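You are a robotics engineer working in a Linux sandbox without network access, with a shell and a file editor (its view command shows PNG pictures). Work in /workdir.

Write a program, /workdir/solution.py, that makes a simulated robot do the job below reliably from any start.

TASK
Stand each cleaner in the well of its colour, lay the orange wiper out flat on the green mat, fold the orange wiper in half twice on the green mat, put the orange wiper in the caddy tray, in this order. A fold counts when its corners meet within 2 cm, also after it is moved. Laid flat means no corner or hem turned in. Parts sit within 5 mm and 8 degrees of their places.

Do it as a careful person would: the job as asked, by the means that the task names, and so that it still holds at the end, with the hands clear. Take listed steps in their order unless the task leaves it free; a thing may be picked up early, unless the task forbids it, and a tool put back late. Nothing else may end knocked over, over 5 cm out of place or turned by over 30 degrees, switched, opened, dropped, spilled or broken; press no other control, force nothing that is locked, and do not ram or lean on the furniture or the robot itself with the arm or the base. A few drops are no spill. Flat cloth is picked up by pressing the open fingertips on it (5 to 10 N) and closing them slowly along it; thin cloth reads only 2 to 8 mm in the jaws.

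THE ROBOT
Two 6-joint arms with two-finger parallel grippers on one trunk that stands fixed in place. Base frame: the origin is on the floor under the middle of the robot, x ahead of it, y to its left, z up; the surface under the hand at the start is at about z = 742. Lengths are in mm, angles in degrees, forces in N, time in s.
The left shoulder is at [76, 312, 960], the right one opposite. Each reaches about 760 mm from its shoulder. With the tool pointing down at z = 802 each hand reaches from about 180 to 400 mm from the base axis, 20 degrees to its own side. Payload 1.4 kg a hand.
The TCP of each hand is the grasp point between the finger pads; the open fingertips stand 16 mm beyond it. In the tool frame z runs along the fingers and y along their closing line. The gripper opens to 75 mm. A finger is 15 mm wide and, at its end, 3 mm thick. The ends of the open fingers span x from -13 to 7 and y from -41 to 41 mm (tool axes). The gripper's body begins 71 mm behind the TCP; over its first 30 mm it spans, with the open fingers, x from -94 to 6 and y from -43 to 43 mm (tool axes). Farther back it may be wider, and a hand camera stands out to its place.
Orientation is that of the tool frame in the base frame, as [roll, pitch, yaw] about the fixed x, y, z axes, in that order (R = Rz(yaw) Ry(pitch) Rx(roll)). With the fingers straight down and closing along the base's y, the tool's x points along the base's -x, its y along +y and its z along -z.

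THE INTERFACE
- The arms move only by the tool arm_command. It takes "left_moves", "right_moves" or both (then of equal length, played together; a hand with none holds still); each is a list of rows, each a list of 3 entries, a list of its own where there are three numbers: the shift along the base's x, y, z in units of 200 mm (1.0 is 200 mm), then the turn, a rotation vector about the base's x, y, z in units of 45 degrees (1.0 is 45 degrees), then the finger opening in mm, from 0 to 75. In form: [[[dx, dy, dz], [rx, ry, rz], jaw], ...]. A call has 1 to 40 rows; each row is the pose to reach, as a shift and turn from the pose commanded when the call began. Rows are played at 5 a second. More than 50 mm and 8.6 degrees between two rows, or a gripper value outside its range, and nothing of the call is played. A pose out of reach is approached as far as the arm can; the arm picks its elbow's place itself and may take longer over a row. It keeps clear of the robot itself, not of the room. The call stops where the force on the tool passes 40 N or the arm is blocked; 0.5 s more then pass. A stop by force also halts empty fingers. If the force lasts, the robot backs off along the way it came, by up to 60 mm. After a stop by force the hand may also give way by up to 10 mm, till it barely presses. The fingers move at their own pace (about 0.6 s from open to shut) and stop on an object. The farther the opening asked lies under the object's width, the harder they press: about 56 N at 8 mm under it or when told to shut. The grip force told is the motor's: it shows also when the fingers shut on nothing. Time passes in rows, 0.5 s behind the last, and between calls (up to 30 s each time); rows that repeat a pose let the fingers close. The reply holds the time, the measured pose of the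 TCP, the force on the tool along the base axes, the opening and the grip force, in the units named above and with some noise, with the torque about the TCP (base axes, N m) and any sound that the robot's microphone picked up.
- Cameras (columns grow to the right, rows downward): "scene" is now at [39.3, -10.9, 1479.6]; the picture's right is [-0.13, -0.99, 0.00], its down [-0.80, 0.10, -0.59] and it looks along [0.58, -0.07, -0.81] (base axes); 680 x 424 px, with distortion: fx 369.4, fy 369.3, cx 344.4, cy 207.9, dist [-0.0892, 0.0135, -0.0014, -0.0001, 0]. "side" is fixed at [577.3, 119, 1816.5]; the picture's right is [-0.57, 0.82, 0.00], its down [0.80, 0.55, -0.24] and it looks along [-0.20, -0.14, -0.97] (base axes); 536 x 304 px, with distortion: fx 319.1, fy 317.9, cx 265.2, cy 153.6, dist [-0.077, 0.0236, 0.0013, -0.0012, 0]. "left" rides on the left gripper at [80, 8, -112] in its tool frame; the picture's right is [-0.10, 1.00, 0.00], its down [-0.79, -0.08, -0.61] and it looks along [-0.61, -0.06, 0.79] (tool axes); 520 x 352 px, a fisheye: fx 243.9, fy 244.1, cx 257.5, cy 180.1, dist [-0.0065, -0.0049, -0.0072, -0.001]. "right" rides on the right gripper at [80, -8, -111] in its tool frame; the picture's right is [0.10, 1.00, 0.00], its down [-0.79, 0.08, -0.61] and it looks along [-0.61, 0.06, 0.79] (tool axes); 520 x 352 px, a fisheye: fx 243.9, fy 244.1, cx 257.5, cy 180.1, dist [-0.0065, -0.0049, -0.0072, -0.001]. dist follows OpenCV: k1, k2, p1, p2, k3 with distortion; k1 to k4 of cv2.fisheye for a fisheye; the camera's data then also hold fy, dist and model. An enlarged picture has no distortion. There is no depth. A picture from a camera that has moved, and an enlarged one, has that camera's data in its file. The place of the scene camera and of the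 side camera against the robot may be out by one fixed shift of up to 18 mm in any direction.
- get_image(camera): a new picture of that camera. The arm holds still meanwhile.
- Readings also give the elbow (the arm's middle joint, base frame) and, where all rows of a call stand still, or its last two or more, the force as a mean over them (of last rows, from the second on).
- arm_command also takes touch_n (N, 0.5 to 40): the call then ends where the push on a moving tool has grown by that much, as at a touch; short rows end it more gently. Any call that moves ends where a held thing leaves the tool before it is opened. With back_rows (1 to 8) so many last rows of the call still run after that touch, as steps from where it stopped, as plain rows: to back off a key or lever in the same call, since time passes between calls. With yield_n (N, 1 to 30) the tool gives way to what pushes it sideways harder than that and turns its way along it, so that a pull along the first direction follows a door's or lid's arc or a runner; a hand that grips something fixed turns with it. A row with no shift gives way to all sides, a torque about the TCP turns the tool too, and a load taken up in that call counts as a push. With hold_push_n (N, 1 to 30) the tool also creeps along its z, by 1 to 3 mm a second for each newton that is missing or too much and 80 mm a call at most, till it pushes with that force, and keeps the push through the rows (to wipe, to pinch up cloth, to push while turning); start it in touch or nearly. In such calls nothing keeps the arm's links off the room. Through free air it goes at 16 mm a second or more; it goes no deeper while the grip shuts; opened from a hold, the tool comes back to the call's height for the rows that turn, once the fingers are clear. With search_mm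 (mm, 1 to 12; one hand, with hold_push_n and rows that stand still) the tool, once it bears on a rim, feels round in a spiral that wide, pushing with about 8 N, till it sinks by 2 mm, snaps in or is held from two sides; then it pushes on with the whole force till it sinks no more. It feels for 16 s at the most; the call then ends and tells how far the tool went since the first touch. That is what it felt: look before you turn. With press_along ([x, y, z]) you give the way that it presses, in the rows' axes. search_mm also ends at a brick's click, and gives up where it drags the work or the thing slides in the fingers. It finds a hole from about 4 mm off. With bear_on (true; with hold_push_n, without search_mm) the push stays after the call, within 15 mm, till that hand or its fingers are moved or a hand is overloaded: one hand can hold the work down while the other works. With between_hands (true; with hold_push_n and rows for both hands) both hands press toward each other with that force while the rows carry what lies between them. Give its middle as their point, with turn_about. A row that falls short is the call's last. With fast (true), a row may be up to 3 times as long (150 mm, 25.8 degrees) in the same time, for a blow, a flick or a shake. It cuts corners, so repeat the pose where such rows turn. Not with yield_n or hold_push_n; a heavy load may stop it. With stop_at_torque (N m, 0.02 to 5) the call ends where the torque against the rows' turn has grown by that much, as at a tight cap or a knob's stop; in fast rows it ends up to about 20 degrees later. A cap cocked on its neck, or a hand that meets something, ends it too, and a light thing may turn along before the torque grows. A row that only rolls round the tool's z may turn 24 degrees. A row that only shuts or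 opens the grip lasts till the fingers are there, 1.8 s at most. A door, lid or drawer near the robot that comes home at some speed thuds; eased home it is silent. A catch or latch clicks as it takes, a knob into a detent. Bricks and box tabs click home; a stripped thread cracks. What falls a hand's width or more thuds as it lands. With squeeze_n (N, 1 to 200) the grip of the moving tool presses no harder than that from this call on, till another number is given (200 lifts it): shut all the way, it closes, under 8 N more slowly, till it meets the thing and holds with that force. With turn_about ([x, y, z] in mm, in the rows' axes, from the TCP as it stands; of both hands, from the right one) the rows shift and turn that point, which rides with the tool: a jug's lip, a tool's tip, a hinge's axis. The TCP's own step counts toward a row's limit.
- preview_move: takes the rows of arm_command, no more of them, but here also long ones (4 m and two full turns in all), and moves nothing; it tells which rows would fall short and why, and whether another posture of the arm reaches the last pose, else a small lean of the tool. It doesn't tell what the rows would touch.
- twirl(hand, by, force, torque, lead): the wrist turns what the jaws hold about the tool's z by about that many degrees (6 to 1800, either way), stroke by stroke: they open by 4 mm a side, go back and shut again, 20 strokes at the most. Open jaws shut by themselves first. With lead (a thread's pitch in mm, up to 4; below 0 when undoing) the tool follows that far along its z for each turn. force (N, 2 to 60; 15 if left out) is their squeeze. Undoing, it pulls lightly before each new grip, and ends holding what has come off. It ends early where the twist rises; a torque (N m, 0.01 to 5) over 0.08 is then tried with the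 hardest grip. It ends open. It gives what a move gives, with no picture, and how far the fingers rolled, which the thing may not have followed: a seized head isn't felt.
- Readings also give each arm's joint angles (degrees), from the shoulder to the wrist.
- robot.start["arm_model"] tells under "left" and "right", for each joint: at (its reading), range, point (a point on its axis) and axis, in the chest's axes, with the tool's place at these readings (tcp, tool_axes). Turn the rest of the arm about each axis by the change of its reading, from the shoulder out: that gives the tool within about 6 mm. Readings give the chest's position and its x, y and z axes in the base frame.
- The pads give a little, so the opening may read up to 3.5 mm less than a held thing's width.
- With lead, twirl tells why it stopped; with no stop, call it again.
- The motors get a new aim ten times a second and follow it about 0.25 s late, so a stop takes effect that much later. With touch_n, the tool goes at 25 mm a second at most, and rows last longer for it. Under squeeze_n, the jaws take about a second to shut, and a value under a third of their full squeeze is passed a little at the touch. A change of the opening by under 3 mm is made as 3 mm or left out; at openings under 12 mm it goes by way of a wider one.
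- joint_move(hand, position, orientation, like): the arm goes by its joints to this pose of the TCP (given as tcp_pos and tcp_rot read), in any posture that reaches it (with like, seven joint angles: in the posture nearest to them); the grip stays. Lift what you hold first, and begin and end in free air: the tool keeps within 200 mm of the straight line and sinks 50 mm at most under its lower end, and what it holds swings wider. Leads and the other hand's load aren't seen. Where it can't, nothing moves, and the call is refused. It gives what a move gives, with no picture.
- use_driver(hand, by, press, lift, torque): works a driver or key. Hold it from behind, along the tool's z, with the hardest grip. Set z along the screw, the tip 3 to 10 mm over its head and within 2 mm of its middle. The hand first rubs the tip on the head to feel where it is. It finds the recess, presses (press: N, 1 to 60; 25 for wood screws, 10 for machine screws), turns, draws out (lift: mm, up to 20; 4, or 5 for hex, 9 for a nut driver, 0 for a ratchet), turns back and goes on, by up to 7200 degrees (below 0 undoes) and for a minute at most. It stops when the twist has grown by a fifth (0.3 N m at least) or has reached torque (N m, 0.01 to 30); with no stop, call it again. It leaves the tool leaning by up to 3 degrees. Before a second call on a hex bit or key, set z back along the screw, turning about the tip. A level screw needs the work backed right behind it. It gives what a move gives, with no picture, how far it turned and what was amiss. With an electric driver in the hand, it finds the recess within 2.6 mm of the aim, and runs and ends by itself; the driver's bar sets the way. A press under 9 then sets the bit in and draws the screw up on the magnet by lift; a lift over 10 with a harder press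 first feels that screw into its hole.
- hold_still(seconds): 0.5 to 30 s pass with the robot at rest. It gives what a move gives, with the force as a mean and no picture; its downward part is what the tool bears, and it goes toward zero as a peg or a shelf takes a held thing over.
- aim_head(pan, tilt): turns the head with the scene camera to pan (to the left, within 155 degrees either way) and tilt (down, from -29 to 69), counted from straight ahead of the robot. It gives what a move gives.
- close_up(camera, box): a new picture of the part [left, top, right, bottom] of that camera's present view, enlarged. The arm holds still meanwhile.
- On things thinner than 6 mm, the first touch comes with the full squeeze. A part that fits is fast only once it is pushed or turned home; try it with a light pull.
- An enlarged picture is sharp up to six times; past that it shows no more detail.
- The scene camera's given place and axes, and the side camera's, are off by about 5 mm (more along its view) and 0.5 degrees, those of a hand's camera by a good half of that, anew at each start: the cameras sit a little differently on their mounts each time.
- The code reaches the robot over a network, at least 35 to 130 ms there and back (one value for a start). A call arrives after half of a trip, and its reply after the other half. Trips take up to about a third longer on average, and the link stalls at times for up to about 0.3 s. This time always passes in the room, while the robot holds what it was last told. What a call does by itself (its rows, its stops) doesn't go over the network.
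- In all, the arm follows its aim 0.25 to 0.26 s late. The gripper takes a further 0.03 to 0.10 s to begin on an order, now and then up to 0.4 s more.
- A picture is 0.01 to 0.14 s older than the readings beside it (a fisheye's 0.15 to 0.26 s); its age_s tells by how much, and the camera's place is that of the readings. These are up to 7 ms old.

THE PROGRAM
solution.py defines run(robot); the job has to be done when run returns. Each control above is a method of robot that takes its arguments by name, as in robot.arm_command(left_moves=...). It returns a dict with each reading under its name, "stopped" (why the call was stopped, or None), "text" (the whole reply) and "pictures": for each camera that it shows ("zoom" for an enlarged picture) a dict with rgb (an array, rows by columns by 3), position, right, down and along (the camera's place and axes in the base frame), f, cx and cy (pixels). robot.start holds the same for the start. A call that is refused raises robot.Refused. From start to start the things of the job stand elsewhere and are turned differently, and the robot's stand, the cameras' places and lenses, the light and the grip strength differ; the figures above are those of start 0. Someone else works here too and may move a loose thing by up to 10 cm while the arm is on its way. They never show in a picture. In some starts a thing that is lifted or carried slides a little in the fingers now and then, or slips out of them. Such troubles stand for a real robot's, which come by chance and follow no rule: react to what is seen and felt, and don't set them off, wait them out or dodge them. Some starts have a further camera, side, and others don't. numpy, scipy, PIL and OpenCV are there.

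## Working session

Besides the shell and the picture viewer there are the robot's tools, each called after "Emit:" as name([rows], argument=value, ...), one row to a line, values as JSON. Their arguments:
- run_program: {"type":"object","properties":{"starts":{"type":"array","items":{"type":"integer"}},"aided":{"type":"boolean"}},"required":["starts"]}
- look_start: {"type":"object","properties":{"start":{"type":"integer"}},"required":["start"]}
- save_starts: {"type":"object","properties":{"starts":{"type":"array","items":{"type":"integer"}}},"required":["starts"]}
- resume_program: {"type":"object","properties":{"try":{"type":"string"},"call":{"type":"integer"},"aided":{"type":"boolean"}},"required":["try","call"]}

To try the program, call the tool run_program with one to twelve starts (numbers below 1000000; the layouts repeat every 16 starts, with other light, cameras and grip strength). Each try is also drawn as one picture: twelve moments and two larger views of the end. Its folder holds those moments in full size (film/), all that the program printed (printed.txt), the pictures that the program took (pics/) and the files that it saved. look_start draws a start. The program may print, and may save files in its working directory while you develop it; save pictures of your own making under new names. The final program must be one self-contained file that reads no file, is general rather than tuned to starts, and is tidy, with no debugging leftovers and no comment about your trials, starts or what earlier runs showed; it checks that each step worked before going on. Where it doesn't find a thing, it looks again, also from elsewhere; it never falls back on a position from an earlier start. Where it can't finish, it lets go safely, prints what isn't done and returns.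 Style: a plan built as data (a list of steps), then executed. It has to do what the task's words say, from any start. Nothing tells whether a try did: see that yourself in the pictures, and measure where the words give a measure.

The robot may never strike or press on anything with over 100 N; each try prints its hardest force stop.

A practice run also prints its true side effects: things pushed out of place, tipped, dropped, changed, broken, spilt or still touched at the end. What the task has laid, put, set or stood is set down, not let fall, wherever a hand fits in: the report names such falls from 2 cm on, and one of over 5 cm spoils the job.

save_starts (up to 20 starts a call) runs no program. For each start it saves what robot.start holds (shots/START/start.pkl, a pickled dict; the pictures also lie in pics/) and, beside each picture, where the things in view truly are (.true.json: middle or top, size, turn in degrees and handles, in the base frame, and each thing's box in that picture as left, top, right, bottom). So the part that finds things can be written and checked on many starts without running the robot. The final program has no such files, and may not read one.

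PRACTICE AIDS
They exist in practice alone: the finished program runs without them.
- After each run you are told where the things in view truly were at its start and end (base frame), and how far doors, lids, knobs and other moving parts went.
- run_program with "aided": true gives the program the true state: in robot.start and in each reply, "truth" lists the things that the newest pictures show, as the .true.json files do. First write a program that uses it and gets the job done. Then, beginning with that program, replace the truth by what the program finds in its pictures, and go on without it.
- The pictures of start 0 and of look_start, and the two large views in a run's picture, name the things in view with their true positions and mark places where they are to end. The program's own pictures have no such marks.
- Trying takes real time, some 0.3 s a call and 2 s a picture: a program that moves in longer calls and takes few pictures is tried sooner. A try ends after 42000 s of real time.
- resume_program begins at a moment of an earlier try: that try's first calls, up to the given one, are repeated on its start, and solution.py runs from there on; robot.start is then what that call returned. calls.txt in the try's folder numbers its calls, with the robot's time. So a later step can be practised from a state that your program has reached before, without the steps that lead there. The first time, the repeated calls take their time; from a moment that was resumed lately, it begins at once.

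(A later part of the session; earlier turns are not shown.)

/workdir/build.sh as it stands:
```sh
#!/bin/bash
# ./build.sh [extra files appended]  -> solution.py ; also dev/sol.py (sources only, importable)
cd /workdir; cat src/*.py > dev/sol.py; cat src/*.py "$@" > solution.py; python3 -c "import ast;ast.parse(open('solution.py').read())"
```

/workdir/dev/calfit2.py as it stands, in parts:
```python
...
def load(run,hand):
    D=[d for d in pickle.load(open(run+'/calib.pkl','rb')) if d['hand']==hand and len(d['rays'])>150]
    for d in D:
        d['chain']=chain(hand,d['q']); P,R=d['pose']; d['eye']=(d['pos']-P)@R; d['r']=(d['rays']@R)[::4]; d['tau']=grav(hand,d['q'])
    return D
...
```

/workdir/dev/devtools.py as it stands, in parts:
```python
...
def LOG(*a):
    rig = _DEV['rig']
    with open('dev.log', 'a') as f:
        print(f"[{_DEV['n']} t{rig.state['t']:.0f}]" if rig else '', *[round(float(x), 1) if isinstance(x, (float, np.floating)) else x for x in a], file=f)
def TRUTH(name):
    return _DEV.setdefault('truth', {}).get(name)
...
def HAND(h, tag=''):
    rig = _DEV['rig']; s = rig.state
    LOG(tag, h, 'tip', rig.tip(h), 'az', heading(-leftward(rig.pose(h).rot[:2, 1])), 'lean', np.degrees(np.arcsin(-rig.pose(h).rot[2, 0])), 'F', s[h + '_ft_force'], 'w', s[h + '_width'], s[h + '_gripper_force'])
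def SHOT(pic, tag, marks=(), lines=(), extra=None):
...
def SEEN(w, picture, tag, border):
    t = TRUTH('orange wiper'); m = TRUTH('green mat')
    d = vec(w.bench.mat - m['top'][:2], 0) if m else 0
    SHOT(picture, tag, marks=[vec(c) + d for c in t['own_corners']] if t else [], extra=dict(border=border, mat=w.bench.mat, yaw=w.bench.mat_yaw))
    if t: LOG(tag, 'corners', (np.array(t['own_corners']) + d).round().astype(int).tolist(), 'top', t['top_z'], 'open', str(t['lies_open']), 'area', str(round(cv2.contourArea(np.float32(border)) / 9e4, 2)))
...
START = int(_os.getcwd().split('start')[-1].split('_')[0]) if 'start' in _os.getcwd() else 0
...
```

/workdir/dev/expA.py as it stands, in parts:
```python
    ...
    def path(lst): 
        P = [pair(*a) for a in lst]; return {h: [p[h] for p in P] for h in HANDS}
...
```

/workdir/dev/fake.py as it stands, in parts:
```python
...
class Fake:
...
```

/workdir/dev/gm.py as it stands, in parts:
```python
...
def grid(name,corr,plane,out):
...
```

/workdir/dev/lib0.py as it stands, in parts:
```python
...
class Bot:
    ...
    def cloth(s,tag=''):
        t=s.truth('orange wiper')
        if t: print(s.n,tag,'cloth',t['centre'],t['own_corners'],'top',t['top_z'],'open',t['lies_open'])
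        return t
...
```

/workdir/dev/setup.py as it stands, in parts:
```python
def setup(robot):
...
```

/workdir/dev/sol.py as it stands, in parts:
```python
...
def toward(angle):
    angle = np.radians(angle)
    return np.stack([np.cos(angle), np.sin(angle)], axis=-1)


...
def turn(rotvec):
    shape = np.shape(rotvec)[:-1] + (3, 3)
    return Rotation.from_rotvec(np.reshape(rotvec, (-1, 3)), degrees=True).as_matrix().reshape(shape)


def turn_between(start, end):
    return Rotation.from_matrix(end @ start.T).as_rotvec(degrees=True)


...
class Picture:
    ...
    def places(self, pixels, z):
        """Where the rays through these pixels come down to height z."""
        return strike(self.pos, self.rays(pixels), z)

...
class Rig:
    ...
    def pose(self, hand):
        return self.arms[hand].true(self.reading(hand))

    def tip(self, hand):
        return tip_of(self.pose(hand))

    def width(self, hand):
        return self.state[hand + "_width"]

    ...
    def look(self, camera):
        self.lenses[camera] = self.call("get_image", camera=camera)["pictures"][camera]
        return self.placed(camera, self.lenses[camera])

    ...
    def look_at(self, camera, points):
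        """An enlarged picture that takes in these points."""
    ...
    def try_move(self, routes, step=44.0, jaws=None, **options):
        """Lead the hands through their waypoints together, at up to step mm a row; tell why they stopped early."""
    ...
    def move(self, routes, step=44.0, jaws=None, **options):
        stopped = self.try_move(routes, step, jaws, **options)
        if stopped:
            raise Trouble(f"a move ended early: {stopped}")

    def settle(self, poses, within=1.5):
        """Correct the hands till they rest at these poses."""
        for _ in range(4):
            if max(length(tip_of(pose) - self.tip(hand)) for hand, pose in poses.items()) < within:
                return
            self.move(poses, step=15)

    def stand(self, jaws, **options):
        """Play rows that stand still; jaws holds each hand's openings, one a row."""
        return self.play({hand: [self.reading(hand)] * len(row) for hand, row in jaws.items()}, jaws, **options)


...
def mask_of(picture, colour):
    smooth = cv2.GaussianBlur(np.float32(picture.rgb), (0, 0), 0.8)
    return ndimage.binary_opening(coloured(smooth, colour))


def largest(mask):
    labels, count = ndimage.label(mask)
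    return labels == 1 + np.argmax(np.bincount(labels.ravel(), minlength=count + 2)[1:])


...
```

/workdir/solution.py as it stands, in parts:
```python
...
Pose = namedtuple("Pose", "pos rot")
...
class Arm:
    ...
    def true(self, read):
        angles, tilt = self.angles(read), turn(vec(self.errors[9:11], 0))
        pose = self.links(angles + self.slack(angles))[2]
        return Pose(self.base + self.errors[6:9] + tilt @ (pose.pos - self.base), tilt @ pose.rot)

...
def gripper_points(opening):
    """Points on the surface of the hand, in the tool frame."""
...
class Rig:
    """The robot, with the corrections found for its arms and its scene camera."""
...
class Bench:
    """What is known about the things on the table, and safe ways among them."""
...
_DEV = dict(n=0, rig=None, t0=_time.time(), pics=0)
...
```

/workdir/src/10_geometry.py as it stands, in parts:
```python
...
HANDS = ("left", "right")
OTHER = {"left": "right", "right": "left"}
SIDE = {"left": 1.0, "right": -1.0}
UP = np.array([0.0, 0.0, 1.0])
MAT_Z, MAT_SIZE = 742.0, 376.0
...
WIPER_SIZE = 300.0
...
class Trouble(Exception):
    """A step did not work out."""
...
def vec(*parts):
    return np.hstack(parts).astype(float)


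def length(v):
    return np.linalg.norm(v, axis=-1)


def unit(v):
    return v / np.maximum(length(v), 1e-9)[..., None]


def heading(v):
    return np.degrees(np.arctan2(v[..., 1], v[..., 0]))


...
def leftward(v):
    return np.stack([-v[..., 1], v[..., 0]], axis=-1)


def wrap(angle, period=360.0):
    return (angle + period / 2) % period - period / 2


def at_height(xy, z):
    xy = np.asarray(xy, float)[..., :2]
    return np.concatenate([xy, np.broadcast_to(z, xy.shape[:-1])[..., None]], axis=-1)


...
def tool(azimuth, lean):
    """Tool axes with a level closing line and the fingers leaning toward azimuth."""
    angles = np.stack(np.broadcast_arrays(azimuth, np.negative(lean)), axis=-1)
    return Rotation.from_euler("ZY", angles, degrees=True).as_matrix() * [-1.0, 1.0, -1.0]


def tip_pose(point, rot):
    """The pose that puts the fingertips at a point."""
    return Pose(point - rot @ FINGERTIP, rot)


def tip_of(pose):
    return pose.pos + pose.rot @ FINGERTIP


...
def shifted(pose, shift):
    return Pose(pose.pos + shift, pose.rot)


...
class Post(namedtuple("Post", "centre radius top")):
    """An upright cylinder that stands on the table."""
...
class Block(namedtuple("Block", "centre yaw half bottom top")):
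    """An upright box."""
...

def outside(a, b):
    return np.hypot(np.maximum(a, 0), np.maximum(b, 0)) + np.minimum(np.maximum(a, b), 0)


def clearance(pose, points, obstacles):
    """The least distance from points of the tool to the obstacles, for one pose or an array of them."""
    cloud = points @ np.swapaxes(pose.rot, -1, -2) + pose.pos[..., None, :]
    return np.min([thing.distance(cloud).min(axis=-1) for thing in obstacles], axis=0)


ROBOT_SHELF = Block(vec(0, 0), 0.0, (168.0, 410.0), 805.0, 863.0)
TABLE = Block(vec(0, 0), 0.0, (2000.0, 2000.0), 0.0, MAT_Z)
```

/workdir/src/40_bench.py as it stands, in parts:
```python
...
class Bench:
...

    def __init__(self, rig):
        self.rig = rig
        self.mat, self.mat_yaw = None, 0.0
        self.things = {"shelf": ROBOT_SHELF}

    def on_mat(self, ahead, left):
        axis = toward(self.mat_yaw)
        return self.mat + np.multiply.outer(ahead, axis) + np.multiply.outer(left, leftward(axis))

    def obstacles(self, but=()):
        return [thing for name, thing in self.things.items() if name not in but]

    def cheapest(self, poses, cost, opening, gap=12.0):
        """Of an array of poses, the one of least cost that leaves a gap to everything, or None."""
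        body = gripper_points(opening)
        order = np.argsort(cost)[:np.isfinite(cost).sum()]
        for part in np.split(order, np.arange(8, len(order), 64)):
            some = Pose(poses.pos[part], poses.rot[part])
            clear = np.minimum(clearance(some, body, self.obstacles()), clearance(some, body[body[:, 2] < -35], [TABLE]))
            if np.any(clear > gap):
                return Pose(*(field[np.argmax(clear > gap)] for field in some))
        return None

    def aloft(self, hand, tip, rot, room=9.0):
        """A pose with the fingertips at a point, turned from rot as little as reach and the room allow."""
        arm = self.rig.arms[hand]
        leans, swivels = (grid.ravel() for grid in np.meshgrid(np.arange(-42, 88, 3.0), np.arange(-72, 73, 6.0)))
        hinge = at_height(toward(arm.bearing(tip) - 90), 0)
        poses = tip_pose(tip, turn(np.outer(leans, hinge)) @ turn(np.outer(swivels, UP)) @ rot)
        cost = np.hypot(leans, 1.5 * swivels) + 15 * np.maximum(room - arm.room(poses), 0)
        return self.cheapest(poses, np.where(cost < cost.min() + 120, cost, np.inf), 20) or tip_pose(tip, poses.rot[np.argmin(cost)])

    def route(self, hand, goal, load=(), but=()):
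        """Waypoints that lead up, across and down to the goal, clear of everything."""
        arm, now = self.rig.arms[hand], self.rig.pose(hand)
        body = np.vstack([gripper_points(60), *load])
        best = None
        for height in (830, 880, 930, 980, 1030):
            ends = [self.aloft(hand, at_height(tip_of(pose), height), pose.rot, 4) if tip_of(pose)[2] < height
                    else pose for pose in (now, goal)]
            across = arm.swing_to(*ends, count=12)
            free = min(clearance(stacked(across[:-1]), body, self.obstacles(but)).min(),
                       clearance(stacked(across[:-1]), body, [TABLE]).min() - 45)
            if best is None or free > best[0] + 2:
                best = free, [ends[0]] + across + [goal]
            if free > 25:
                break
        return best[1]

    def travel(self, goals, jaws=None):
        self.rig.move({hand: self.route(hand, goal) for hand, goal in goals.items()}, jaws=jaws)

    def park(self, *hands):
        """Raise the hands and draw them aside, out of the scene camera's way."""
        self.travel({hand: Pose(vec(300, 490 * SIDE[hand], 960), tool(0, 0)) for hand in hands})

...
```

View /workdir/v/m.png

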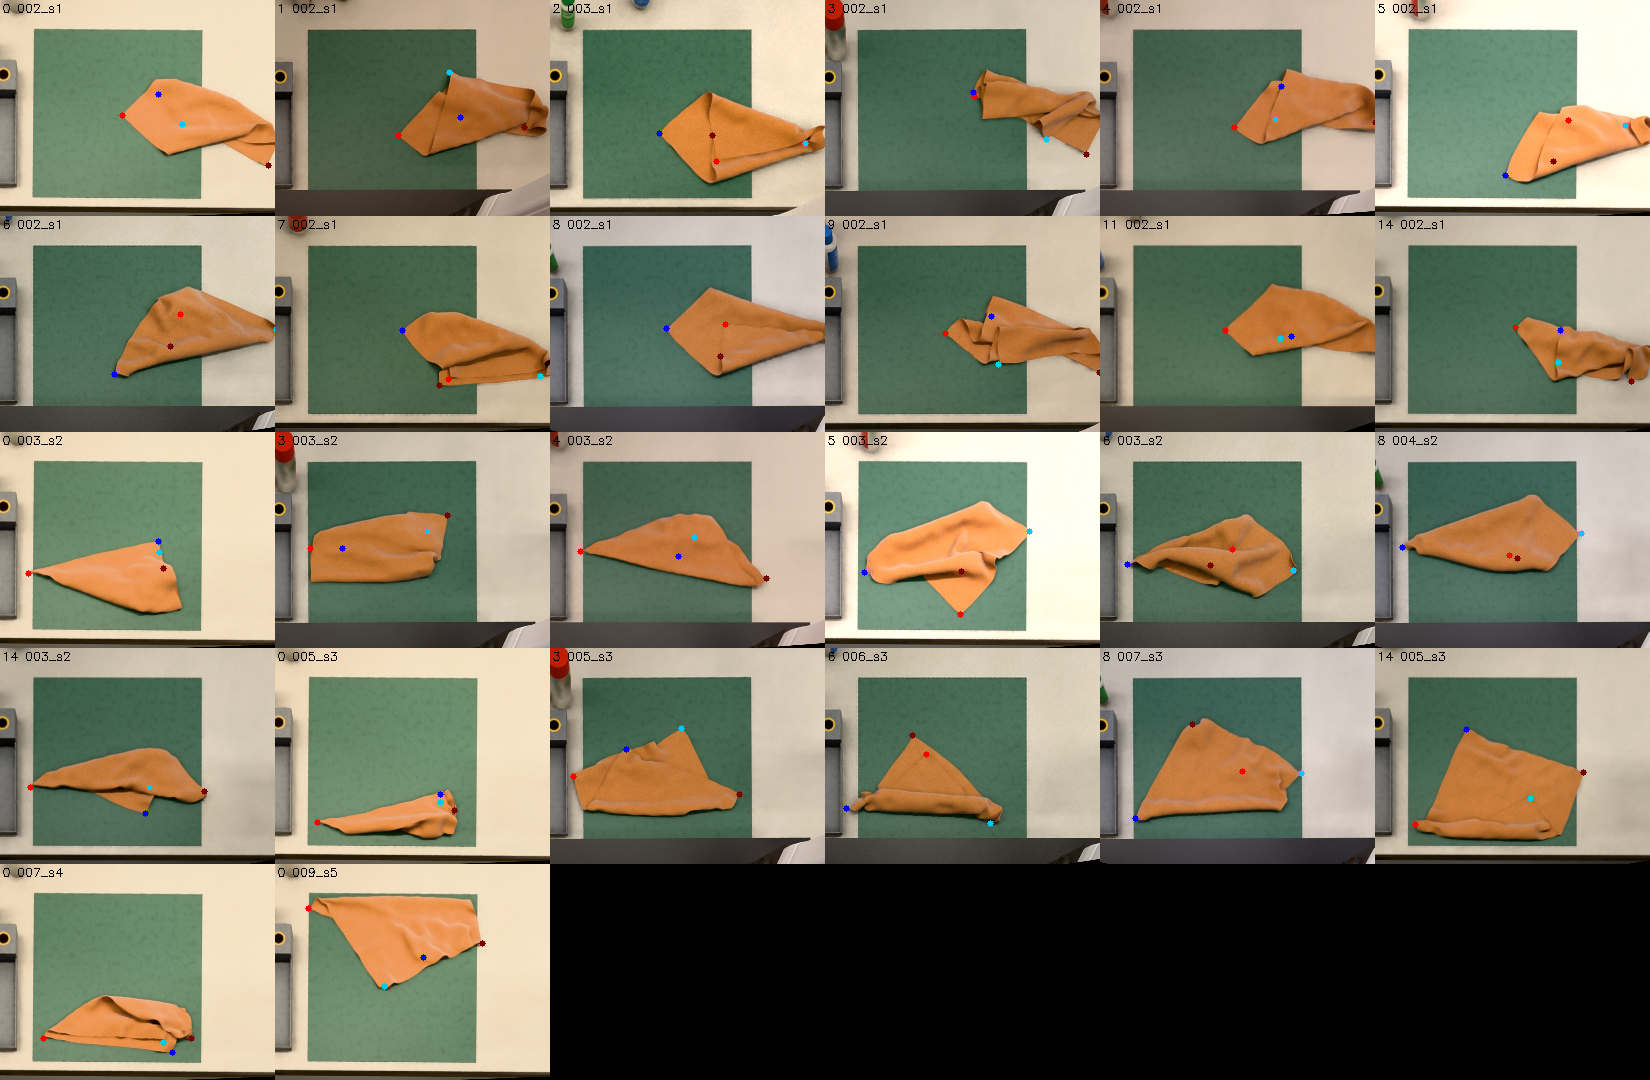

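```bash
cd /workdir && python - <<'E'
import re
def sub(f,a,b):
    s=open(f).read(); assert s.count(a)==1,(f,a,s.count(a)); open(f,'w').write(s.replace(a,b))
sub('src/10_geometry.py','''def outside(a, b):''','''class Wall(namedtuple("Wall", "point normal")):
    """An upright plane; the free side is the one that the normal points to."""

    def distance(self, points):
        return (points[..., :2] - self.point) @ self.normal


def walls_between(tips):
    """For each hand, a wall half way to the other hand's fingertips, if that hand is at work too."""
    return {hand: [Wall((tip + tips[OTHER[hand]])[:2] / 2, unit((tip - tips[OTHER[hand]])[:2]))]
            if len(tips) > 1 else [] for hand, tip in tips.items()}


def outside(a, b):''')
sub('src/10_geometry.py','''ROBOT_SHELF = Block(vec(0, 0), 0.0, (168.0, 410.0), 805.0, 863.0)''','''ROBOT_BODY = {"shelf": Block(vec(0, 0), 0.0, (170.0, 410.0), 805.0, 865.0),
              "left shoulder": Post(vec(60, 300), 76.0, 1030.0), "right shoulder": Post(vec(60, -300), 76.0, 1030.0)}''')
sub('src/40_bench.py','''{"shelf": ROBOT_SHELF}''','''dict(ROBOT_BODY)''')
sub('src/40_bench.py','''def cheapest(self, poses, cost, opening, gap=12.0):''','''def cheapest(self, poses, cost, opening, walls=(), gap=12.0):''')
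sub('src/40_bench.py','''clear = np.minimum(clearance(some, body, self.obstacles()), clearance(some, body[body[:, 2] < -35], [TABLE]))''','''clear = np.minimum(clearance(some, body, [*self.obstacles(), *walls]),
                               clearance(some, body[body[:, 2] < -35], [TABLE]))''')
sub('src/40_bench.py','''def aloft(self, hand, tip, rot, room=9.0):''','''def aloft(self, hand, tip, rot, room=9.0, walls=(), opening=20):''')
sub('src/40_bench.py','''        return self.cheapest(poses, np.where(cost < cost.min() + 120, cost, np.inf), 20) or tip_pose(tip, poses.rot[np.argmin(cost)])''','''        return (self.cheapest(poses, np.where(cost < cost.min() + 120, cost, np.inf), opening, walls)
                or tip_pose(tip, poses.rot[np.argmin(cost)]))''')
E
cat > src/60_cloth.py <<'E'


# ---------------------------------------------------------------- the wiper

Hold = namedtuple("Hold", "spot ridge play")  # where to pinch, the wished way of the ridge and its tolerance


class Outline:
    """The wiper's outline on the table, anticlockwise, a point every 2 mm."""

    def __init__(self, points):
        points = ndimage.gaussian_filter1d(points, 1.0, axis=0, mode="wrap")
        if cv2.contourArea(np.float32(points), True) < 0:
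            points = points[::-1]
        closed = np.vstack([points, points[:1]])
        walked = np.cumsum(vec(0, length(np.diff(closed, axis=0))))
        steps = np.arange(0, walked[-1], 2.0)
        self.points = np.stack([np.interp(steps, walked, closed[:, k]) for k in (0, 1)], axis=-1)
        self.share = cv2.contourArea(np.float32(self.points)) / WIPER_SIZE ** 2
        self.middle = self.points.mean(axis=0)
        self.bend = self.turning(15)

    def __getitem__(self, k):
        return self.points[k % len(self.points)]

    def turning(self, span):
        """By how many degrees the outline turns at each of its points."""
        k = np.arange(len(self.points))
        return wrap(heading(self[k + span] - self[k]) - heading(self[k] - self[k - span]))

    def inward(self, k):
        return unit(leftward(unit(self[k + 18] - self[k]) - unit(self[k - 18] - self[k])))

    def corners(self):
        """The places where the outline comes to a point, each with how far it is from a clean right angle."""
        peaks = (self.bend == ndimage.maximum_filter1d(self.bend, 25, mode="wrap")) & (self.bend > 45)
        flaw = 0.6 * abs(self.bend - 90) + 0.7 * np.maximum(65 - self.turning(5), 0)
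        return [(k, flaw[k]) for k in np.flatnonzero(peaks)]

    def straight_from(self, k, way):
        """The far end of the nearly straight stretch that runs from point k one way, and its worth."""
        best = (-np.inf, k)
        for count in range(40, 175):
            end = (k + way * count) % len(self.points)
            chord = self[end] - self[k]
            bulge = abs((self[k + way * np.arange(count)] - self[k]) @ leftward(unit(chord))).max()
            if length(chord) > WIPER_SIZE + 12 or bulge > 36:
                break
            best = max(best, (length(chord) - 4 * bulge + 0.6 * min(self.bend[end], 90), end))
        return best[::-1]


class Wiper:
    """Handling of the orange wiper."""

    OPENING = 56

    def __init__(self, bench):
        self.bench, self.rig = bench, bench.rig
        self.last_held = []

    def outline(self, tag="outline"):
        area = at_height(self.bench.on_mat(vec(-215, -215, 260, 260), vec(-380, 260, -380, 260)), MAT_Z)
        picture = self.rig.look_at("scene", area)
        points = picture.places(outline(largest(mask_of(picture, "orange"))), MAT_Z + 3)
        if len(points) < 40:
            raise Trouble("the wiper is not to be seen")
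        shape = Outline(points)
        SEEN(self, picture, tag, shape.points)
        return shape

    def stance(self, hand, hold, opening, walls=()):
        """The pose, nearest to the one wished for, that sets both fingertips on the table; or None."""
        arm = self.rig.arms[hand]
        azimuths, leans = (grid.ravel() for grid in np.meshgrid(np.arange(-180, 180, 5.0), np.arange(-40, 61, 5.0)))
        off = abs(wrap(azimuths - hold.ridge, 180))
        poses = tip_pose(at_height(hold.spot, MAT_Z + 2), tool(azimuths, leans))
        room = arm.room(poses)
        cost = (off * 10 / hold.play + 1.5 * np.maximum(off - hold.play, 0) + 0.5 * abs(leans)
                + 0.1 * abs(azimuths + 45 * SIDE[hand]) + 3 * np.maximum(12 - room, 0))
        return self.bench.cheapest(poses, np.where(room > 4, cost, np.inf), opening, walls)

    def stances(self, holds, opening=OPENING):
        walls = walls_between({hand: hold.spot for hand, hold in holds.items()})
        poses = {hand: self.stance(hand, hold, opening, walls[hand]) for hand, hold in holds.items()}
        return poses if all(poses.values()) else None

    def pinch(self, poses, opening=OPENING):
        """Press the open fingertips on the cloth, shut them and lift a little; tell which hands have cloth."""
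        rig = self.rig
        self.bench.travel({hand: shifted(pose, 22 * UP) for hand, pose in poses.items()}, dict.fromkeys(poses, opening))
        rig.settle({hand: shifted(pose, 14 * UP) for hand, pose in poses.items()}, within=3)
        rig.move({hand: shifted(pose, 2 * UP) for hand, pose in poses.items()}, step=12)
        for hand in poses: HAND(hand, f'down {tip_of(poses[hand])}')
        for _ in range(3):
            closing = {hand: rig.width(hand) * vec(1, 1, 1, np.linspace(1, 0, 7), 0, 0) for hand in poses}
            if not rig.stand(closing, hold_push_n=6, press_along=[0, 0, -1]):
                break
        for hand in poses: HAND(hand, 'shut')
        rig.try_move({hand: shifted(rig.pose(hand), 30 * UP) for hand in poses}, step=15)
        for hand in poses: HAND(hand, 'up')
        return self.holding(poses)

    def holding(self, hands=HANDS):
        return [hand for hand in hands if self.rig.jaw[hand] == 0 and self.rig.width(hand) > 1.0]

    def carry(self, paths, azimuths=None, step=36):
        """Lead the fingertips along their paths, turning the hands to these azimuths on the first leg."""
        rig = self.rig
        first = {hand: heading(-leftward(rig.pose(hand).rot[:2, 1])) for hand in paths}
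        last = {**first, **(azimuths or {})}
        points = {hand: np.vstack([rig.tip(hand), *path]) for hand, path in paths.items()}
        routes = {hand: [] for hand in paths}
        for leg in range(len(next(iter(paths.values())))):
            count = int(max(length(way[leg + 1] - way[leg]) for way in points.values()) / 70) + 1
            for share in np.arange(1, count + 1) / count:
                tips = {hand: way[leg] + share * (way[leg + 1] - way[leg]) for hand, way in points.items()}
                for hand, walls in walls_between(tips).items():
                    azimuth = last[hand] if leg else first[hand] + share * (last[hand] - first[hand])
                    routes[hand].append(self.bench.aloft(hand, tips[hand], tool(azimuth, 0), walls=walls, opening=4))
        rig.move(routes, step)

    def let_go(self, hands, opening=40):
        self.last_held = [self.rig.tip(hand)[:2] for hand in hands]
        self.rig.stand(dict.fromkeys(hands, [opening / 2, opening]))
        self.bench.park(*hands)

    def stretch(self):
        """Draw the hands apart till the cloth between them is taut; tell how far apart they are then."""
        rig = self.rig
        for rows in (8, 20, 20):
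            before = rig.tip("right")
            rig.stand({"right": [0] * rows}, hold_push_n=3, press_along=unit(at_height(before - rig.tip("left"), 0)).tolist())
            gap = length(rig.tip("right") - rig.tip("left"))
            LOG('stretch', length(rig.tip("right") - before), 'gap', gap)
            if length(rig.tip("right") - before) < 2.2 * rows or gap > 380 or len(self.holding()) < 2:
                break
        return gap
E
cat > dev/expF.py <<'E'

def P3(bench, x, y, z): return at_height(bench.on_mat(x, y), MAT_Z + z)

def drag(w, shape):
    rig, bench = w.rig, w.bench; X = 365 - bench.mat[0]; b = shape.points; c = shape.middle
    k = np.argmax(length(b - c) - .5 * np.maximum(b[:, 0] - c[0], 0) - 2 * np.maximum(215 - b[:, 0], 0))
    poses = w.stances({'right': Hold(b[k] + unit(c - b[k]) * 26, heading(c - b[k]) + 90, 60)})
    if not poses: raise Trouble('no stance')
    if w.pinch(poses):
        w.carry({'right': [at_height(rig.tip('right'), 950), P3(bench, X, 170, 410)]})
        w.carry({'right': [P3(bench, X, 60, 360), P3(bench, X, -305, 40), P3(bench, X, -320, 15)]})
    w.let_go(['right'])

def pairs(w, shape, phi, inset):
    found = []
    for k, flaw in shape.corners():
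        free = min([280] + [length(shape[k] - p) for p in w.last_held])
        for way in (1, -1):
            end, worth = shape.straight_from(k, way)
            found.append((0.3 * worth + 0.25 * free - flaw, k, end, flaw, worth, free))
    for score, k, end, flaw, worth, free in sorted(found, reverse=True):
        if score < 45: break
        along = unit(shape[end] - shape[k]); holds = []
        for j, back in ((k, 0), (end, 1)):
            if shape.bend[j] > 45: n = shape.inward(j); holds.append(Hold(shape[j] + inset * n, heading(n) + 90 if phi == 90 else heading(along), 25))
            else: holds.append(Hold(shape[j] + 13 * shape.inward(j) - (25 if shape.bend[j] < -10 else 0) * along, heading(along), 45))
        if length(holds[0].spot - holds[1].spot) < 95: continue
        holds.sort(key=lambda h: -h.spot[1])
        for order in (holds, holds[::-1]):
            line = heading(order[0].spot - order[1].spot)
            poses = abs(wrap(line - 90)) < 100 and w.stances(dict(zip(HANDS, order)))
            if poses:
                LOG('PAIR score', score, 'flaw', flaw, 'worth', worth, 'free', free, 'len', length(shape[end] - shape[k]), 'bend', shape.bend[k], shape.bend[end], 'line', line)
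                MARK([h.spot for h in holds]); return poses
        LOG('no stances for', shape[k], shape[end], score)

def lay(w, poses, height, opening):
    rig, bench = w.rig, w.bench; X = lambda x: x - bench.mat[0]
    held = w.pinch(poses)
    if len(held) < 2:
        LOG('MISS', held); rig.move({h: shifted(rig.pose(h), -15 * UP) for h in HANDS}); w.let_go(HANDS); w.last_held = []; return
    def both(lst, az=None, step=36):
        w.carry({h: [P3(bench, x, y + SIDE[h] * gap / 2, z) for x, y, gap, z in lst] for h in HANDS}, az, step)
    gap = length(rig.tip('left') - rig.tip('right')); turned = wrap(90 - heading(rig.tip('left') - rig.tip('right')))
    now = {h: heading(-leftward(rig.pose(h).rot[:2, 1])) + turned for h in HANDS}
    az = {'left': -85, 'right': 85 if now['right'] > -10 else -85}
    w.carry({h: [at_height(rig.tip(h), MAT_Z + 120)] for h in HANDS})
    top = np.hypot(300, max(280 - gap, 0)) + 20
    both([(X(440), max(130 - gap / 2, 0), gap - 8, top)], az)
    gap = w.stretch() - 5; y = max(130 - gap / 2, 0); depth = np.hypot(295, max(280 - gap, 0)); far = min(175 + depth - 295, X(595))
    both([(far, y, gap, depth + 15)]); SHOT(rig.look('scene'), 'hang'); HAND('left'); HAND('right')
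    both([(far - 60, y, gap, depth - 30), (-105, y, gap, height + 22), (-135, y, gap, height)], step=34); HAND('left', 'laid'); HAND('right', 'laid')
    w.let_go(HANDS, opening); return gap

def run2(robot):
    rig, bench, w = setup(robot); rng = np.random.default_rng(START); last = None
    for step in range(11):
        shape = w.outline(f's{step}')
        if last: LOG('RESULT', *last, '-> share', str(round(shape.share, 2)), 'open', TRUTH('orange wiper')['lies_open'], 'z', [int(c[2] - 743) for c in TRUTH('orange wiper')['own_corners']])
        if step == 10 or rig.state['t'] > 310: break
        phi, inset, height, opening = rng.choice([45, 90]), rng.choice([16, 26]), rng.choice([10, 20, 32]), rng.choice([25, 50])
        try:
            poses = step and pairs(w, shape, phi, inset)
            if poses: last = ['lay from', str(round(shape.share, 2)), 'phi', phi, 'inset', inset, 'h', height, 'op', opening, 'gap', lay(w, poses, height, opening)]
            else: drag(w, shape); last = ['drag']
        except Trouble as e:
            LOG('TROUBLE', e); HAND('left'); HAND('right'); last = ['trouble']
            held = w.holding()
            if held: rig.try_move({h: bench.aloft(h, at_height(rig.tip(h), 790), rig.pose(h).rot) for h in held})
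            w.let_go(HANDS); w.last_held = []
E
cat >> dev/devtools.py <<'E'
def MARK(spots):
    import glob
    f = sorted(glob.glob('my/*.pkl'))[-1]; d = _pickle.load(open(f, 'rb')); d['extra']['spots'] = [np.array(s) for s in spots]; _pickle.dump(d, open(f, 'wb'))
E
./build.sh dev/devtools.py dev/setup.py dev/expF.py; cat dev/fake.py /tmp/dry/t.py
```

```text
"""kinematic dry run of solution.py with a fake robot (no vision)"""
import sys,pickle,numpy as np,os
from scipy.spatial.transform import Rotation as Rt
class Fake:
    class Refused(Exception): pass
    def __init__(s,start): 
        s.start=pickle.load(open(f'/workdir/shots/{start}/start.pkl','rb')); s.s={k:v for k,v in s.start.items() if k!='pictures'}; s.check=None
    def arm_command(s,**k):
        for h in ('left','right'):
            rows=k.get(h+'_moves')
            if not rows: continue
            p0=np.array(s.s[h+'_tcp_pos']); R0=Rt.from_euler('xyz',s.s[h+'_tcp_rot'],degrees=True); p,R=p0,R0
            for d,r,j in rows:
                pn=p0+200*np.array(d); Rn=Rt.from_rotvec(45*np.array(r),degrees=True)*R0
                if np.linalg.norm(pn-p)>50 or np.degrees((Rn*R.inv()).magnitude())>8.6: raise s.Refused('step')
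                p,R=pn,Rn
                if s.check: s.check(h,p,R.as_matrix(),j)
            s.s[h+'_tcp_pos']=list(p); s.s[h+'_tcp_rot']=list(R.as_euler('xyz',degrees=True)); s.s[h+'_width']=max(j,2)
        s.s['t']+=.5+len(rows or k.get('left_moves'))/5
        return dict(s.s,stopped=None,text='')
    def __getattr__(s,n): return lambda **k: dict(s.s,stopped=None,text='',pictures=dict(s.start['pictures'],zoom=s.start['pictures']['scene']))
import sys,time; sys.path[:0]=['/workdir','/workdir/dev']
import solution as S, numpy as np
from fake import Fake
from solution import *
for st,mat in ((2,(410,-245)),(1,(360,-245)),(11,(360,-45))):
    r=Fake(st); rig=Rig(r); bench=Bench(rig); bench.mat=vec(mat); w=Wiper(bench); S._DEV['rig']=rig
    bench.things.update(caddy=Block(bench.on_mat(-35, 325), 0, (131, 100), 740, 778), pen=Post(bench.on_mat(65, 250), 10, 854), shirt=Post(bench.on_mat(14, -521), 125, 820))
    worst={}
    def check(h,p,R,j):
        P=rig.arms[h].true(Pose(p,R)); room=rig.arms[h].room(P); c=clearance(P,gripper_points(j),bench.obstacles())
        if room<2 or c<8: print('   ',h,tip_of(P).round(),'room',room.round(1),'clear',c.round(1))
    r.check=check
    S.setup=lambda robot:(rig,bench,w)
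    def poly(pts):
        pts=bench.mat+np.array(pts,float); return np.vstack([np.linspace(a,b,int(length(b-a)/2),endpoint=False) for a,b in zip(pts,np.roll(pts,-1,0))])
    X=lambda x:x-mat[0]
    shapes=dict(heap=poly([(0,-100),(120,-80),(110,40),(-20,30)]),s1=poly([(X(360),-350),(X(420),-100),(X(380),-20),(X(300),-120)]),s2=poly([(X(340),195),(X(270),-130),(X(360),-215),(X(420),-120)]),
      s3=poly([(X(260),190),(X(260),-160),(X(390),-200),(X(520),40)]),s4=poly([(-150,-150),(150,-150),(150,150),(-150,150)])); shapes['s5']=shapes['s4']
    def ol(tag): print(tag,round(r.s['t'])); return shapes[tag]
    w.outline=ol
    t=time.time(); bench.park(*HANDS)
    for h in HANDS:
        try: bench.true_arm(h)
        except Trouble as e: pass
        rig.arms[h].errors=Arm.USUAL_ERRORS
    run2(r); print('cpu',time.time()-t)
```

```bash
cd /workdir && cat > /tmp/dry/t.py <<'E'
import sys,time; sys.path[:0]=['/workdir','/workdir/dev']
import solution as S, numpy as np, os
from fake import Fake
from solution import *
from scipy.spatial.distance import cdist
if os.path.exists('dev.log'): os.remove('dev.log')
for st,mat in ((2,(410,-245)),(1,(360,-245)),(11,(360,-45))):
    r=Fake(st); rig=Rig(r); bench=Bench(rig); bench.mat=vec(mat); w=Wiper(bench); S._DEV['rig']=rig
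    bench.things.update(caddy=Block(bench.on_mat(-35, 325), 0, (131, 100), 740, 778), pen=Post(bench.on_mat(65, 250), 10, 854), shirt=Post(bench.on_mat(14, -521), 125, 820))
    def check(h,p,R,j):
        P=rig.arms[h].true(Pose(p,R)); room=rig.arms[h].room(P); c=clearance(P,gripper_points(j),bench.obstacles())
        if room<2 or c<8: print('   ',h,tip_of(P).round(),'room',room.round(1),'clear',c.round(1))
    r.check=check
    S.setup=lambda robot:(rig,bench,w); S.MARK=lambda *a:0; S.TRUTH=lambda n:dict(lies_open=0,own_corners=[]); S.SHOT=lambda *a,**k:0
    def poly(pts):
        pts=bench.mat+np.array(pts,float); return Outline(np.vstack([np.linspace(a,b,int(length(b-a)/2),endpoint=False) for a,b in zip(pts,np.roll(pts,-1,0))]))
    X=lambda x:x-mat[0]
    shapes=[poly([(0,-100),(120,-80),(110,40),(-20,30)]),poly([(X(360),-350),(X(450),-105),(X(365),-20),(X(280),-105)]),
      poly([(-150,190),(-150,-160),(-20,-200),(110,40)]),poly([(-150,-150),(150,-150),(150,150),(-150,150)])]
    def ol(tag):
        print(tag,round(r.s['t']))
        if tag=='s4': raise KeyError
        return shapes[int(tag[1:])]
    w.outline=ol
    t=time.time(); bench.park(*HANDS)
    try: run2(r)
    except KeyError: pass
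    print('cpu',time.time()-t)
E
cd /tmp/dry && python t.py; grep -E "PAIR|down|TROUBLE|no st|laid" dev.log | cut -c1-150 | head -60
```

```text
s0 2
s1 21
    left [ 297. -115.  767.] room 50.5 clear 7.4
    left [ 292. -115.  763.] room 50.1 clear 6.8
    right [ 277. -200.  754.] room 38.0 clear 7.0
    right [ 275. -200.  752.] room 37.3 clear 4.1
    right [ 275. -200.  752.] room 37.3 clear 4.1
    right [ 275. -200.  752.] room 37.3 clear 4.1
s2 55
s3 87
s4 117
cpu 3.238429546356201
s0 2
s1 21
    left [ 241. -115.  764.] room 44.0 clear 7.1
    left [ 237. -115.  761.] room 41.0 clear 5.8
    left [ 234. -115.  759.] room 38.1 clear 4.7
    left [ 230. -115.  756.] room 35.3 clear 3.9
    left [ 227. -115.  753.] room 32.6 clear 3.2
    left [ 225. -115.  752.] room 31.3 clear 3.0
    right [ 230. -200.  756.] room 27.4 clear 7.0
    right [ 227. -200.  753.] room 26.5 clear 4.3
    right [ 225. -200.  752.] room 26.0 clear 3.0
    left [ 225. -115.  752.] room 31.3 clear 3.0
    left [ 225. -115.  752.] room 31.3 clear 3.0
    right [ 225. -200.  752.] room 26.0 clear 3.0
    right [ 225. -200.  752.] room 26.0 clear 3.0
s2 57
s3 86
    left [ 490. -114.  790.] room 9.9 clear 3.7
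    left [ 490. -114.  799.] room 11.3 clear 5.5
    left [ 225. -115.  774.] room 27.5 clear 7.5
    left [ 225. -115.  796.] room 23.9 clear 7.5
s4 116
cpu 3.587005376815796
s0 3
s1 23
    right [ 248. -139.  768.] room 32.6 clear 4.9
    right [ 245. -139.  766.] room 35.7 clear 7.9
s2 52
s3 80
    right [ 225. -163.  774.] room 14.6 clear 1.9
    right [ 225. -163.  794.] room 14.7 clear 2.1
s4 106
cpu 2.874518394470215
[4 t6] down [ 411.8 -231.7  744. ] right tip [ 411.7 -231.7  746. ] az 50.0 lean -0.0 F [0.0, -0.6, -0.6] w 56.0 0.1
[10 t21] no stances for [ 449.  -349.7] [ 360.  -593.6] 127.7
[10 t21] no stances for [ 280.7 -350.2] [ 360.  -593.6] 125.6
[10 t21] PAIR score 113.8 flaw 2.1 worth 153.2 free 280 len 117.9 bend 86.4 62.2 line 133.8
[13 t28] down [ 365.5 -282.3  744. ] left tip [ 365.4 -282.2  745.9] az -55.0 lean 40.0 F [0.4, 0.7, -0.2] w 56.0 0.1
[13 t28] down [ 433.4 -353.2  744. ] right tip [ 433.3 -353.2  746. ] az -60.0 lean -30.0 F [0.0, -0.6, -0.6] w 56.0 0.1
[22 t50] laid left tip [ 275.  -114.9  752. ] az -43.8 lean -0.0 F [0.4, 0.7, -0.2] w 2 0.1
[22 t50] laid right tip [ 274.9 -200.3  752. ] az -0.6 lean -0.0 F [0.0, -0.6, -0.6] w 2 0.1
[24 t55] PAIR score 163.0 flaw 2.8 worth 349.5 free 243.9 len 298.0 bend 85.3 117.5 line 148.7
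[27 t61] down [273.6 -78.6 744. ] left tip [273.6 -78.5 746. ] az -50.0 lean 5.0 F [0.4, 0.7, -0.2] w 56.0 0.1
[27 t61] down [ 493.8 -212.2  744. ] right tip [ 493.8 -212.2  746. ] az -30.0 lean -0.0 F [0.0, -0.6, -0.6] w 56.0 0.1
[35 t81] laid left tip [ 275.  -114.9  762. ] az -57.6 lean 3.0 F [0.4, 0.7, -0.2] w 2 0.1
[35 t81] laid right tip [ 275.  -359.6  762. ] az -116.4 lean 0.0 F [0.0, -0.6, -0.6] w 2 0.1
[38 t87] PAIR score 172.4 flaw 1.9 worth 347.6 free 280 len 297.8 bend 86.8 86.8 line -180.0
[42 t93] down [ 279.3 -114.1  744. ] left tip [ 279.3 -114.   745.9] az 45.0 lean 0.0 F [0.4, 0.7, -0.2] w 56.0 0.1
[42 t93] down [ 540.7 -114.1  744. ] right tip [ 540.6 -114.1  746. ] az 130.0 lean 0.0 F [0.0, -0.6, -0.6] w 56.0 0.1
[51 t112] laid left tip [ 275.  -114.9  774. ] az -57.6 lean 3.0 F [0.4, 0.7, -0.2] w 2 0.1
[51 t112] laid right tip [ 274.9 -363.3  774. ] az 29.1 lean -0.0 F [0.0, -0.6, -0.6] w 2 0.1
[57 t6] down [ 361.8 -231.7  744. ] right tip [ 361.7 -231.7  746. ] az 50.0 lean -0.0 F [0.0, 0.3, -0.4] w 56.0 0.1
[63 t21] no stances for [ 449.  -349.7] [ 360.  -593.6] 127.7
[63 t21] no stances for [ 280.7 -350.2] [ 360.  -593.6] 125.6
[63 t21] PAIR score 113.8 flaw 2.1 worth 153.2 free 280 len 117.9 bend 86.4 62.2 line 133.8
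[66 t28] down [ 365.5 -282.3  744. ] left tip [ 365.4 -282.2  745.9] az -55.0 lean 40.0 F [-0.4, 0.5, -0.2] w 56.0 0.1
[66 t28] down [ 433.4 -353.2  744. ] right tip [ 433.3 -353.2  746. ] az -60.0 lean -30.0 F [0.0, 0.3, -0.4] w 56.0 0.1
[75 t52] laid left tip [ 225.  -114.9  752. ] az -43.9 lean -0.0 F [-0.4, 0.5, -0.2] w 2 0.1
[75 t52] laid right tip [ 225.  -200.3  752. ] az -0.6 lean -0.0 F [0.0, 0.3, -0.4] w 2 0.1
[77 t57] no stances for [ 468.8 -205. ] [210.6 -56.1] 163.0
[77 t57] PAIR score 154.3 flaw 8.6 worth 318.6 free 269.4 len 271.6 bend 75.7 85.3 line 61.3
[80 t64] down [ 443.8 -212.2  744. ] left tip [ 443.8 -212.2  745.9] az -80.0 lean 40.0 F [-0.4, 0.5, -0.2] w 56.0 0.1
[80 t64] down [ 329.9 -420.   744. ] right tip [ 329.8 -419.9  746. ] az 60.0 lean 10.0 F [0.0, 0.3, -0.4] w 56.0 0.1
[88 t81] laid left tip [ 225.  -114.9  762. ] az -37.2 lean -0.0 F [-0.4, 0.5, -0.2] w 2 0.1
[88 t81] laid right tip [ 225. -339.  762.] az 25.4 lean -0.0 F [0.0, 0.3, -0.4] w 2 0.1
[90 t86] PAIR score 172.4 flaw 1.9 worth 347.6 free 280 len 297.8 bend 86.8 86.8 line 0.0
[93 t93] down [ 490.7 -114.1  744. ] left tip [ 490.6 -114.   745.9] az -80.0 lean 30.0 F [-0.4, 0.5, -0.2] w 56.0 0.1
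[93 t93] down [ 229.3 -114.1  744. ] right tip [ 229.3 -114.1  746. ] az -70.0 lean -30.0 F [0.0, 0.3, -0.4] w 56.0 0.1
[102 t111] laid left tip [ 225.  -114.9  774. ] az -50.1 lean -0.0 F [-0.4, 0.5, -0.2] w 2 0.1
[102 t111] laid right tip [ 225.  -363.3  774. ] az 31.8 lean -0.0 F [0.0, 0.3, -0.4] w 2 0.1
[108 t8] down [361.8 -31.7 744. ] right tip [361.7 -31.7 746. ] az 50.0 lean -0.0 F [0.2, -0.5, -0.5] w 56.0 0.1
[114 t23] PAIR score 127.7 flaw 22.9 worth 309.4 free 231.1 len 259.7 bend 62.2 140.0 line 72.0
[118 t30] down [ 433.4 -153.2  744. ] left tip [ 433.3 -153.2  745.9] az -100.0 lean 35.0 F [1.0, 0.0, 0.6] w 56.0 0.0
[118 t30] down [ 360.3 -377.6  744. ] right tip [ 360.2 -377.6  746. ] az 70.0 lean 10.0 F [0.2, -0.5, -0.5] w 56.0 0.1
[126 t48] laid left tip [225.   85.1 752. ] az -77.9 lean -0.0 F [1.0, 0.0, 0.6] w 2 0.0
[126 t48] laid right tip [ 225.  -138.1  752. ] az 14.9 lean -12.9 F [0.2, -0.5, -0.5] w 2 0.1
[128 t52] no stances for [468.8  -5. ] [210.6 143.9] 167.0
[128 t52] PAIR score 156.0 flaw 2.8 worth 312.8 free 259.9 len 271.6 bend 85.3 75.7 line 61.3
[131 t57] down [443.8 -12.2 744. ] left tip [443.8 -12.2 746. ] az 60.0 lean 0.0 F [1.0, 0.0, 0.6] w 56.0 0.0
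[131 t57] down [ 329.9 -220.   744. ] right tip [ 329.8 -220.   746. ] az 60.0 lean 10.0 F [0.2, -0.5, -0.5] w 56.0 0.1
[140 t76] laid left tip [225.  85. 762.] az -35.9 lean -0.0 F [1.0, 0.0, 0.6] w 2 0.0
[140 t76] laid right tip [ 225.  -139.1  762. ] az 38.1 lean -0.0 F [0.2, -0.5, -0.5] w 2 0.1
[142 t80] PAIR score 172.4 flaw 1.9 worth 347.6 free 280 len 297.8 bend 86.8 86.8 line -180.0
[145 t86] down [229.3  85.9 744. ] left tip [229.3  85.9 746. ] az -70.0 lean -30.0 F [1.0, 0.0, 0.6] w 56.0 0.0
[145 t86] down [490.7  85.9 744. ] right tip [490.6  85.9 745.9] az -75.0 lean -30.0 F [0.2, -0.5, -0.5] w 56.0 0.1
[153 t102] laid left tip [225.  85. 774.] az -47.9 lean -0.0 F [1.0, 0.0, 0.6] w 2 0.0
[153 t102] laid right tip [ 225.  -163.3  774. ] az -74.8 lean 1.2 F [0.2, -0.5, -0.5] w 2 0.1
```

```bash
cd /workdir && cat > dev/ed.py <<'E'
def sub(f,a,b):
    s=open(f).read(); assert s.count(a)==1,(f,a,s.count(a)); open(f,'w').write(s.replace(a,b))
def cut(f,start,end,new):
    s=open(f).read(); i=s.index(start); j=s.index(end,i) if end else len(s); open(f,'w').write(s[:i]+new+s[j:])
E
python - <<'E'
import sys; sys.path.insert(0,'dev')
from ed import *
cut('src/40_bench.py','    def aloft(','    def route(','''    def aloft(self, hand, tip, rot, room=9.0, walls=(), opening=20, after=None):
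        """A pose with the fingertips at a point, turned from rot, and from the pose before, as little as can be."""
        poses = tip_pose(tip, self.BENDS @ rot)
        cost = self.BEND_COST + 15 * np.maximum(room - self.rig.arms[hand].room(poses), 0)
        if after is not None:
            cost = cost + 0.7 * length(turn_between(after.rot, poses.rot))
        return (self.cheapest(poses, np.where(cost < cost.min() + 120, cost, np.inf), opening, walls)
                or tip_pose(tip, poses.rot[np.argmin(cost)]))

''')
sub('src/40_bench.py','''    def __init__(self, rig):
''','''    TILTS = [at_height(tilt * toward(way), 0) for tilt in (0, 5, 10, 15, 21, 28, 35, 42, 50, 58, 66, 75, 85)
             for way in np.arange(0, 360, 20 if tilt else 360)]
    SWIVELS = np.outer((-70, -50, -35, -20, -10, 0, 10, 20, 35, 50, 70), UP)
    BENDS = (turn(TILTS)[:, None] @ turn(SWIVELS)).reshape(-1, 3, 3)
    BEND_COST = np.hypot(length(TILTS)[:, None], 1.3 * length(SWIVELS)).ravel()

    def __init__(self, rig):
''')
sub('src/60_cloth.py','''routes[hand].append(self.bench.aloft(hand, tips[hand], tool(azimuth, 0), walls=walls, opening=4))''','''routes[hand].append(self.bench.aloft(hand, tips[hand], tool(azimuth, 0), walls=walls, opening=4,
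                                                         after=(routes[hand] or [rig.pose(hand)])[-1]))''')
sub('dev/expF.py','''found.append((0.3 * worth + 0.25 * free - flaw, k, end, flaw, worth, free))''','''free2 = min([280] + [length(shape[end] - p) for p in w.last_held]); skew = abs(wrap(heading(shape[end] - shape[k]) - 90, 180))
            found.append((0.3 * worth + 0.2 * free + 0.07 * free2 - flaw * (0.7 if START % 2 else 2.2) - 0.1 * skew, k, end, flaw, worth, free))''')
sub('dev/expF.py','< 95: continue','< 85: continue')
E
./build.sh dev/devtools.py dev/setup.py dev/expF.py; cd /tmp/dry && python t.py; grep -E "PAIR|down|TROUBLE|no st|laid" dev.log | cut -c1-110 | grep -E "laid|TROU"
```

```text
s0 2
s1 21
s2 51
s3 78
s4 104
cpu 2.565999984741211
s0 2
s1 21
    left [ 245. -115.  766.] room 49.2 clear 7.6
    left [ 242. -115.  763.] room 47.8 clear 2.1
    left [ 238. -115.  761.] room 46.5 clear -3.1
    left [ 234. -115.  758.] room 45.3 clear -8.3
    left [ 231. -115.  756.] room 44.1 clear -5.3
    left [ 227. -115.  753.] room 35.3 clear 0.5
    left [ 225. -115.  752.] room 30.6 clear 3.0
    left [ 225. -115.  752.] room 30.6 clear 3.0
    left [ 225. -115.  752.] room 30.6 clear 3.0
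s2 52
    right [ 225. -339.  762.] room 18.0 clear 3.0
    right [ 225. -339.  783.] room 19.8 clear 2.9
s3 79
    left [ 225. -115.  774.] room 36.4 clear 3.9
    right [ 225. -364.  774.] room 19.8 clear 2.8
    left [ 225. -115.  796.] room 32.7 clear 4.1
    right [ 225. -364.  796.] room 20.8 clear 3.4
s4 105
cpu 2.751298427581787
s0 3
s1 24
    left [243.  85. 764.] room 29.2 clear 7.1
    left [238.  85. 760.] room 33.6 clear -0.3
    left [233.  85. 757.] room 38.6 clear -7.0
    left [228.  85. 754.] room 44.1 clear -0.7
    left [225.  85. 752.] room 47.1 clear 3.0
    left [225.  85. 752.] room 47.1 clear 3.0
    left [225.  85. 752.] room 47.1 clear 3.0
s2 52
    right [ 225. -139.  762.] room 29.5 clear 3.2
    right [ 225. -139.  783.] room 31.1 clear 3.1
s3 79
    left [225.  85. 774.] room 45.0 clear 3.1
    right [ 225. -164.  774.] room 30.7 clear 2.2
    left [225.  85. 795.] room 46.5 clear 3.3
    right [ 225. -164.  795.] room 32.4 clear 2.3
s4 102
cpu 2.6483564376831055
[21 t45] laid left tip [ 274.9 -114.9  751.9] az -54.5 lean 28.8 F [0.4, 0.7, -0.2] w 2 0.1
[21 t45] laid right tip [ 275.  -200.3  752. ] az -108.1 lean -24.5 F [0.0, -0.6, -0.6] w 2 0.1
[35 t72] laid left tip [ 275.  -114.9  762. ] az -73.4 lean 4.8 F [0.4, 0.7, -0.2] w 2 0.1
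[35 t72] laid right tip [ 275.  -359.6  762. ] az -73.5 lean -0.0 F [0.0, -0.6, -0.6] w 2 0.1
[48 t99] laid left tip [ 275.  -114.9  774. ] az -54.0 lean 5.0 F [0.4, 0.7, -0.2] w 2 0.1
[48 t99] laid right tip [ 275.  -363.9  774. ] az 68.6 lean 4.7 F [0.0, -0.6, -0.6] w 2 0.1
[71 t47] laid left tip [ 225.  -114.9  752. ] az -56.2 lean -0.0 F [-0.4, 0.5, -0.2] w 2 0.1
[71 t47] laid right tip [ 225.  -200.3  752. ] az -35.6 lean -26.8 F [0.0, 0.3, -0.4] w 2 0.1
[84 t74] laid left tip [ 225.  -114.9  762. ] az -72.4 lean 7.8 F [-0.4, 0.5, -0.2] w 2 0.1
[84 t74] laid right tip [ 225. -339.  762.] az 78.5 lean 8.5 F [0.0, 0.3, -0.4] w 2 0.1
[97 t100] laid left tip [ 225.  -114.9  774. ] az -57.8 lean 4.2 F [-0.4, 0.5, -0.2] w 2 0.1
[97 t100] laid right tip [ 225.  -363.9  774. ] az 81.8 lean 8.8 F [0.0, 0.3, -0.4] w 2 0.1
[120 t47] laid left tip [225.   85.1 752. ] az -58.8 lean -0.0 F [1.0, 0.0, 0.6] w 2 0.0
[120 t47] laid right tip [225.   -0.4 752. ] az -45.5 lean -24.7 F [0.2, -0.5, -0.5] w 2 0.1
[134 t74] laid left tip [225.  85. 762.] az -67.6 lean 6.7 F [1.0, 0.0, 0.6] w 2 0.0
[134 t74] laid right tip [ 225.  -139.1  762. ] az 90.4 lean 9.4 F [0.2, -0.5, -0.5] w 2 0.1
[147 t98] laid left tip [225.  85. 774.] az -66.0 lean 3.6 F [1.0, 0.0, 0.6] w 2 0.0
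[147 t98] laid right tip [ 225. -164.  774.] az 69.6 lean 3.8 F [0.2, -0.5, -0.5] w 2 0.1
```

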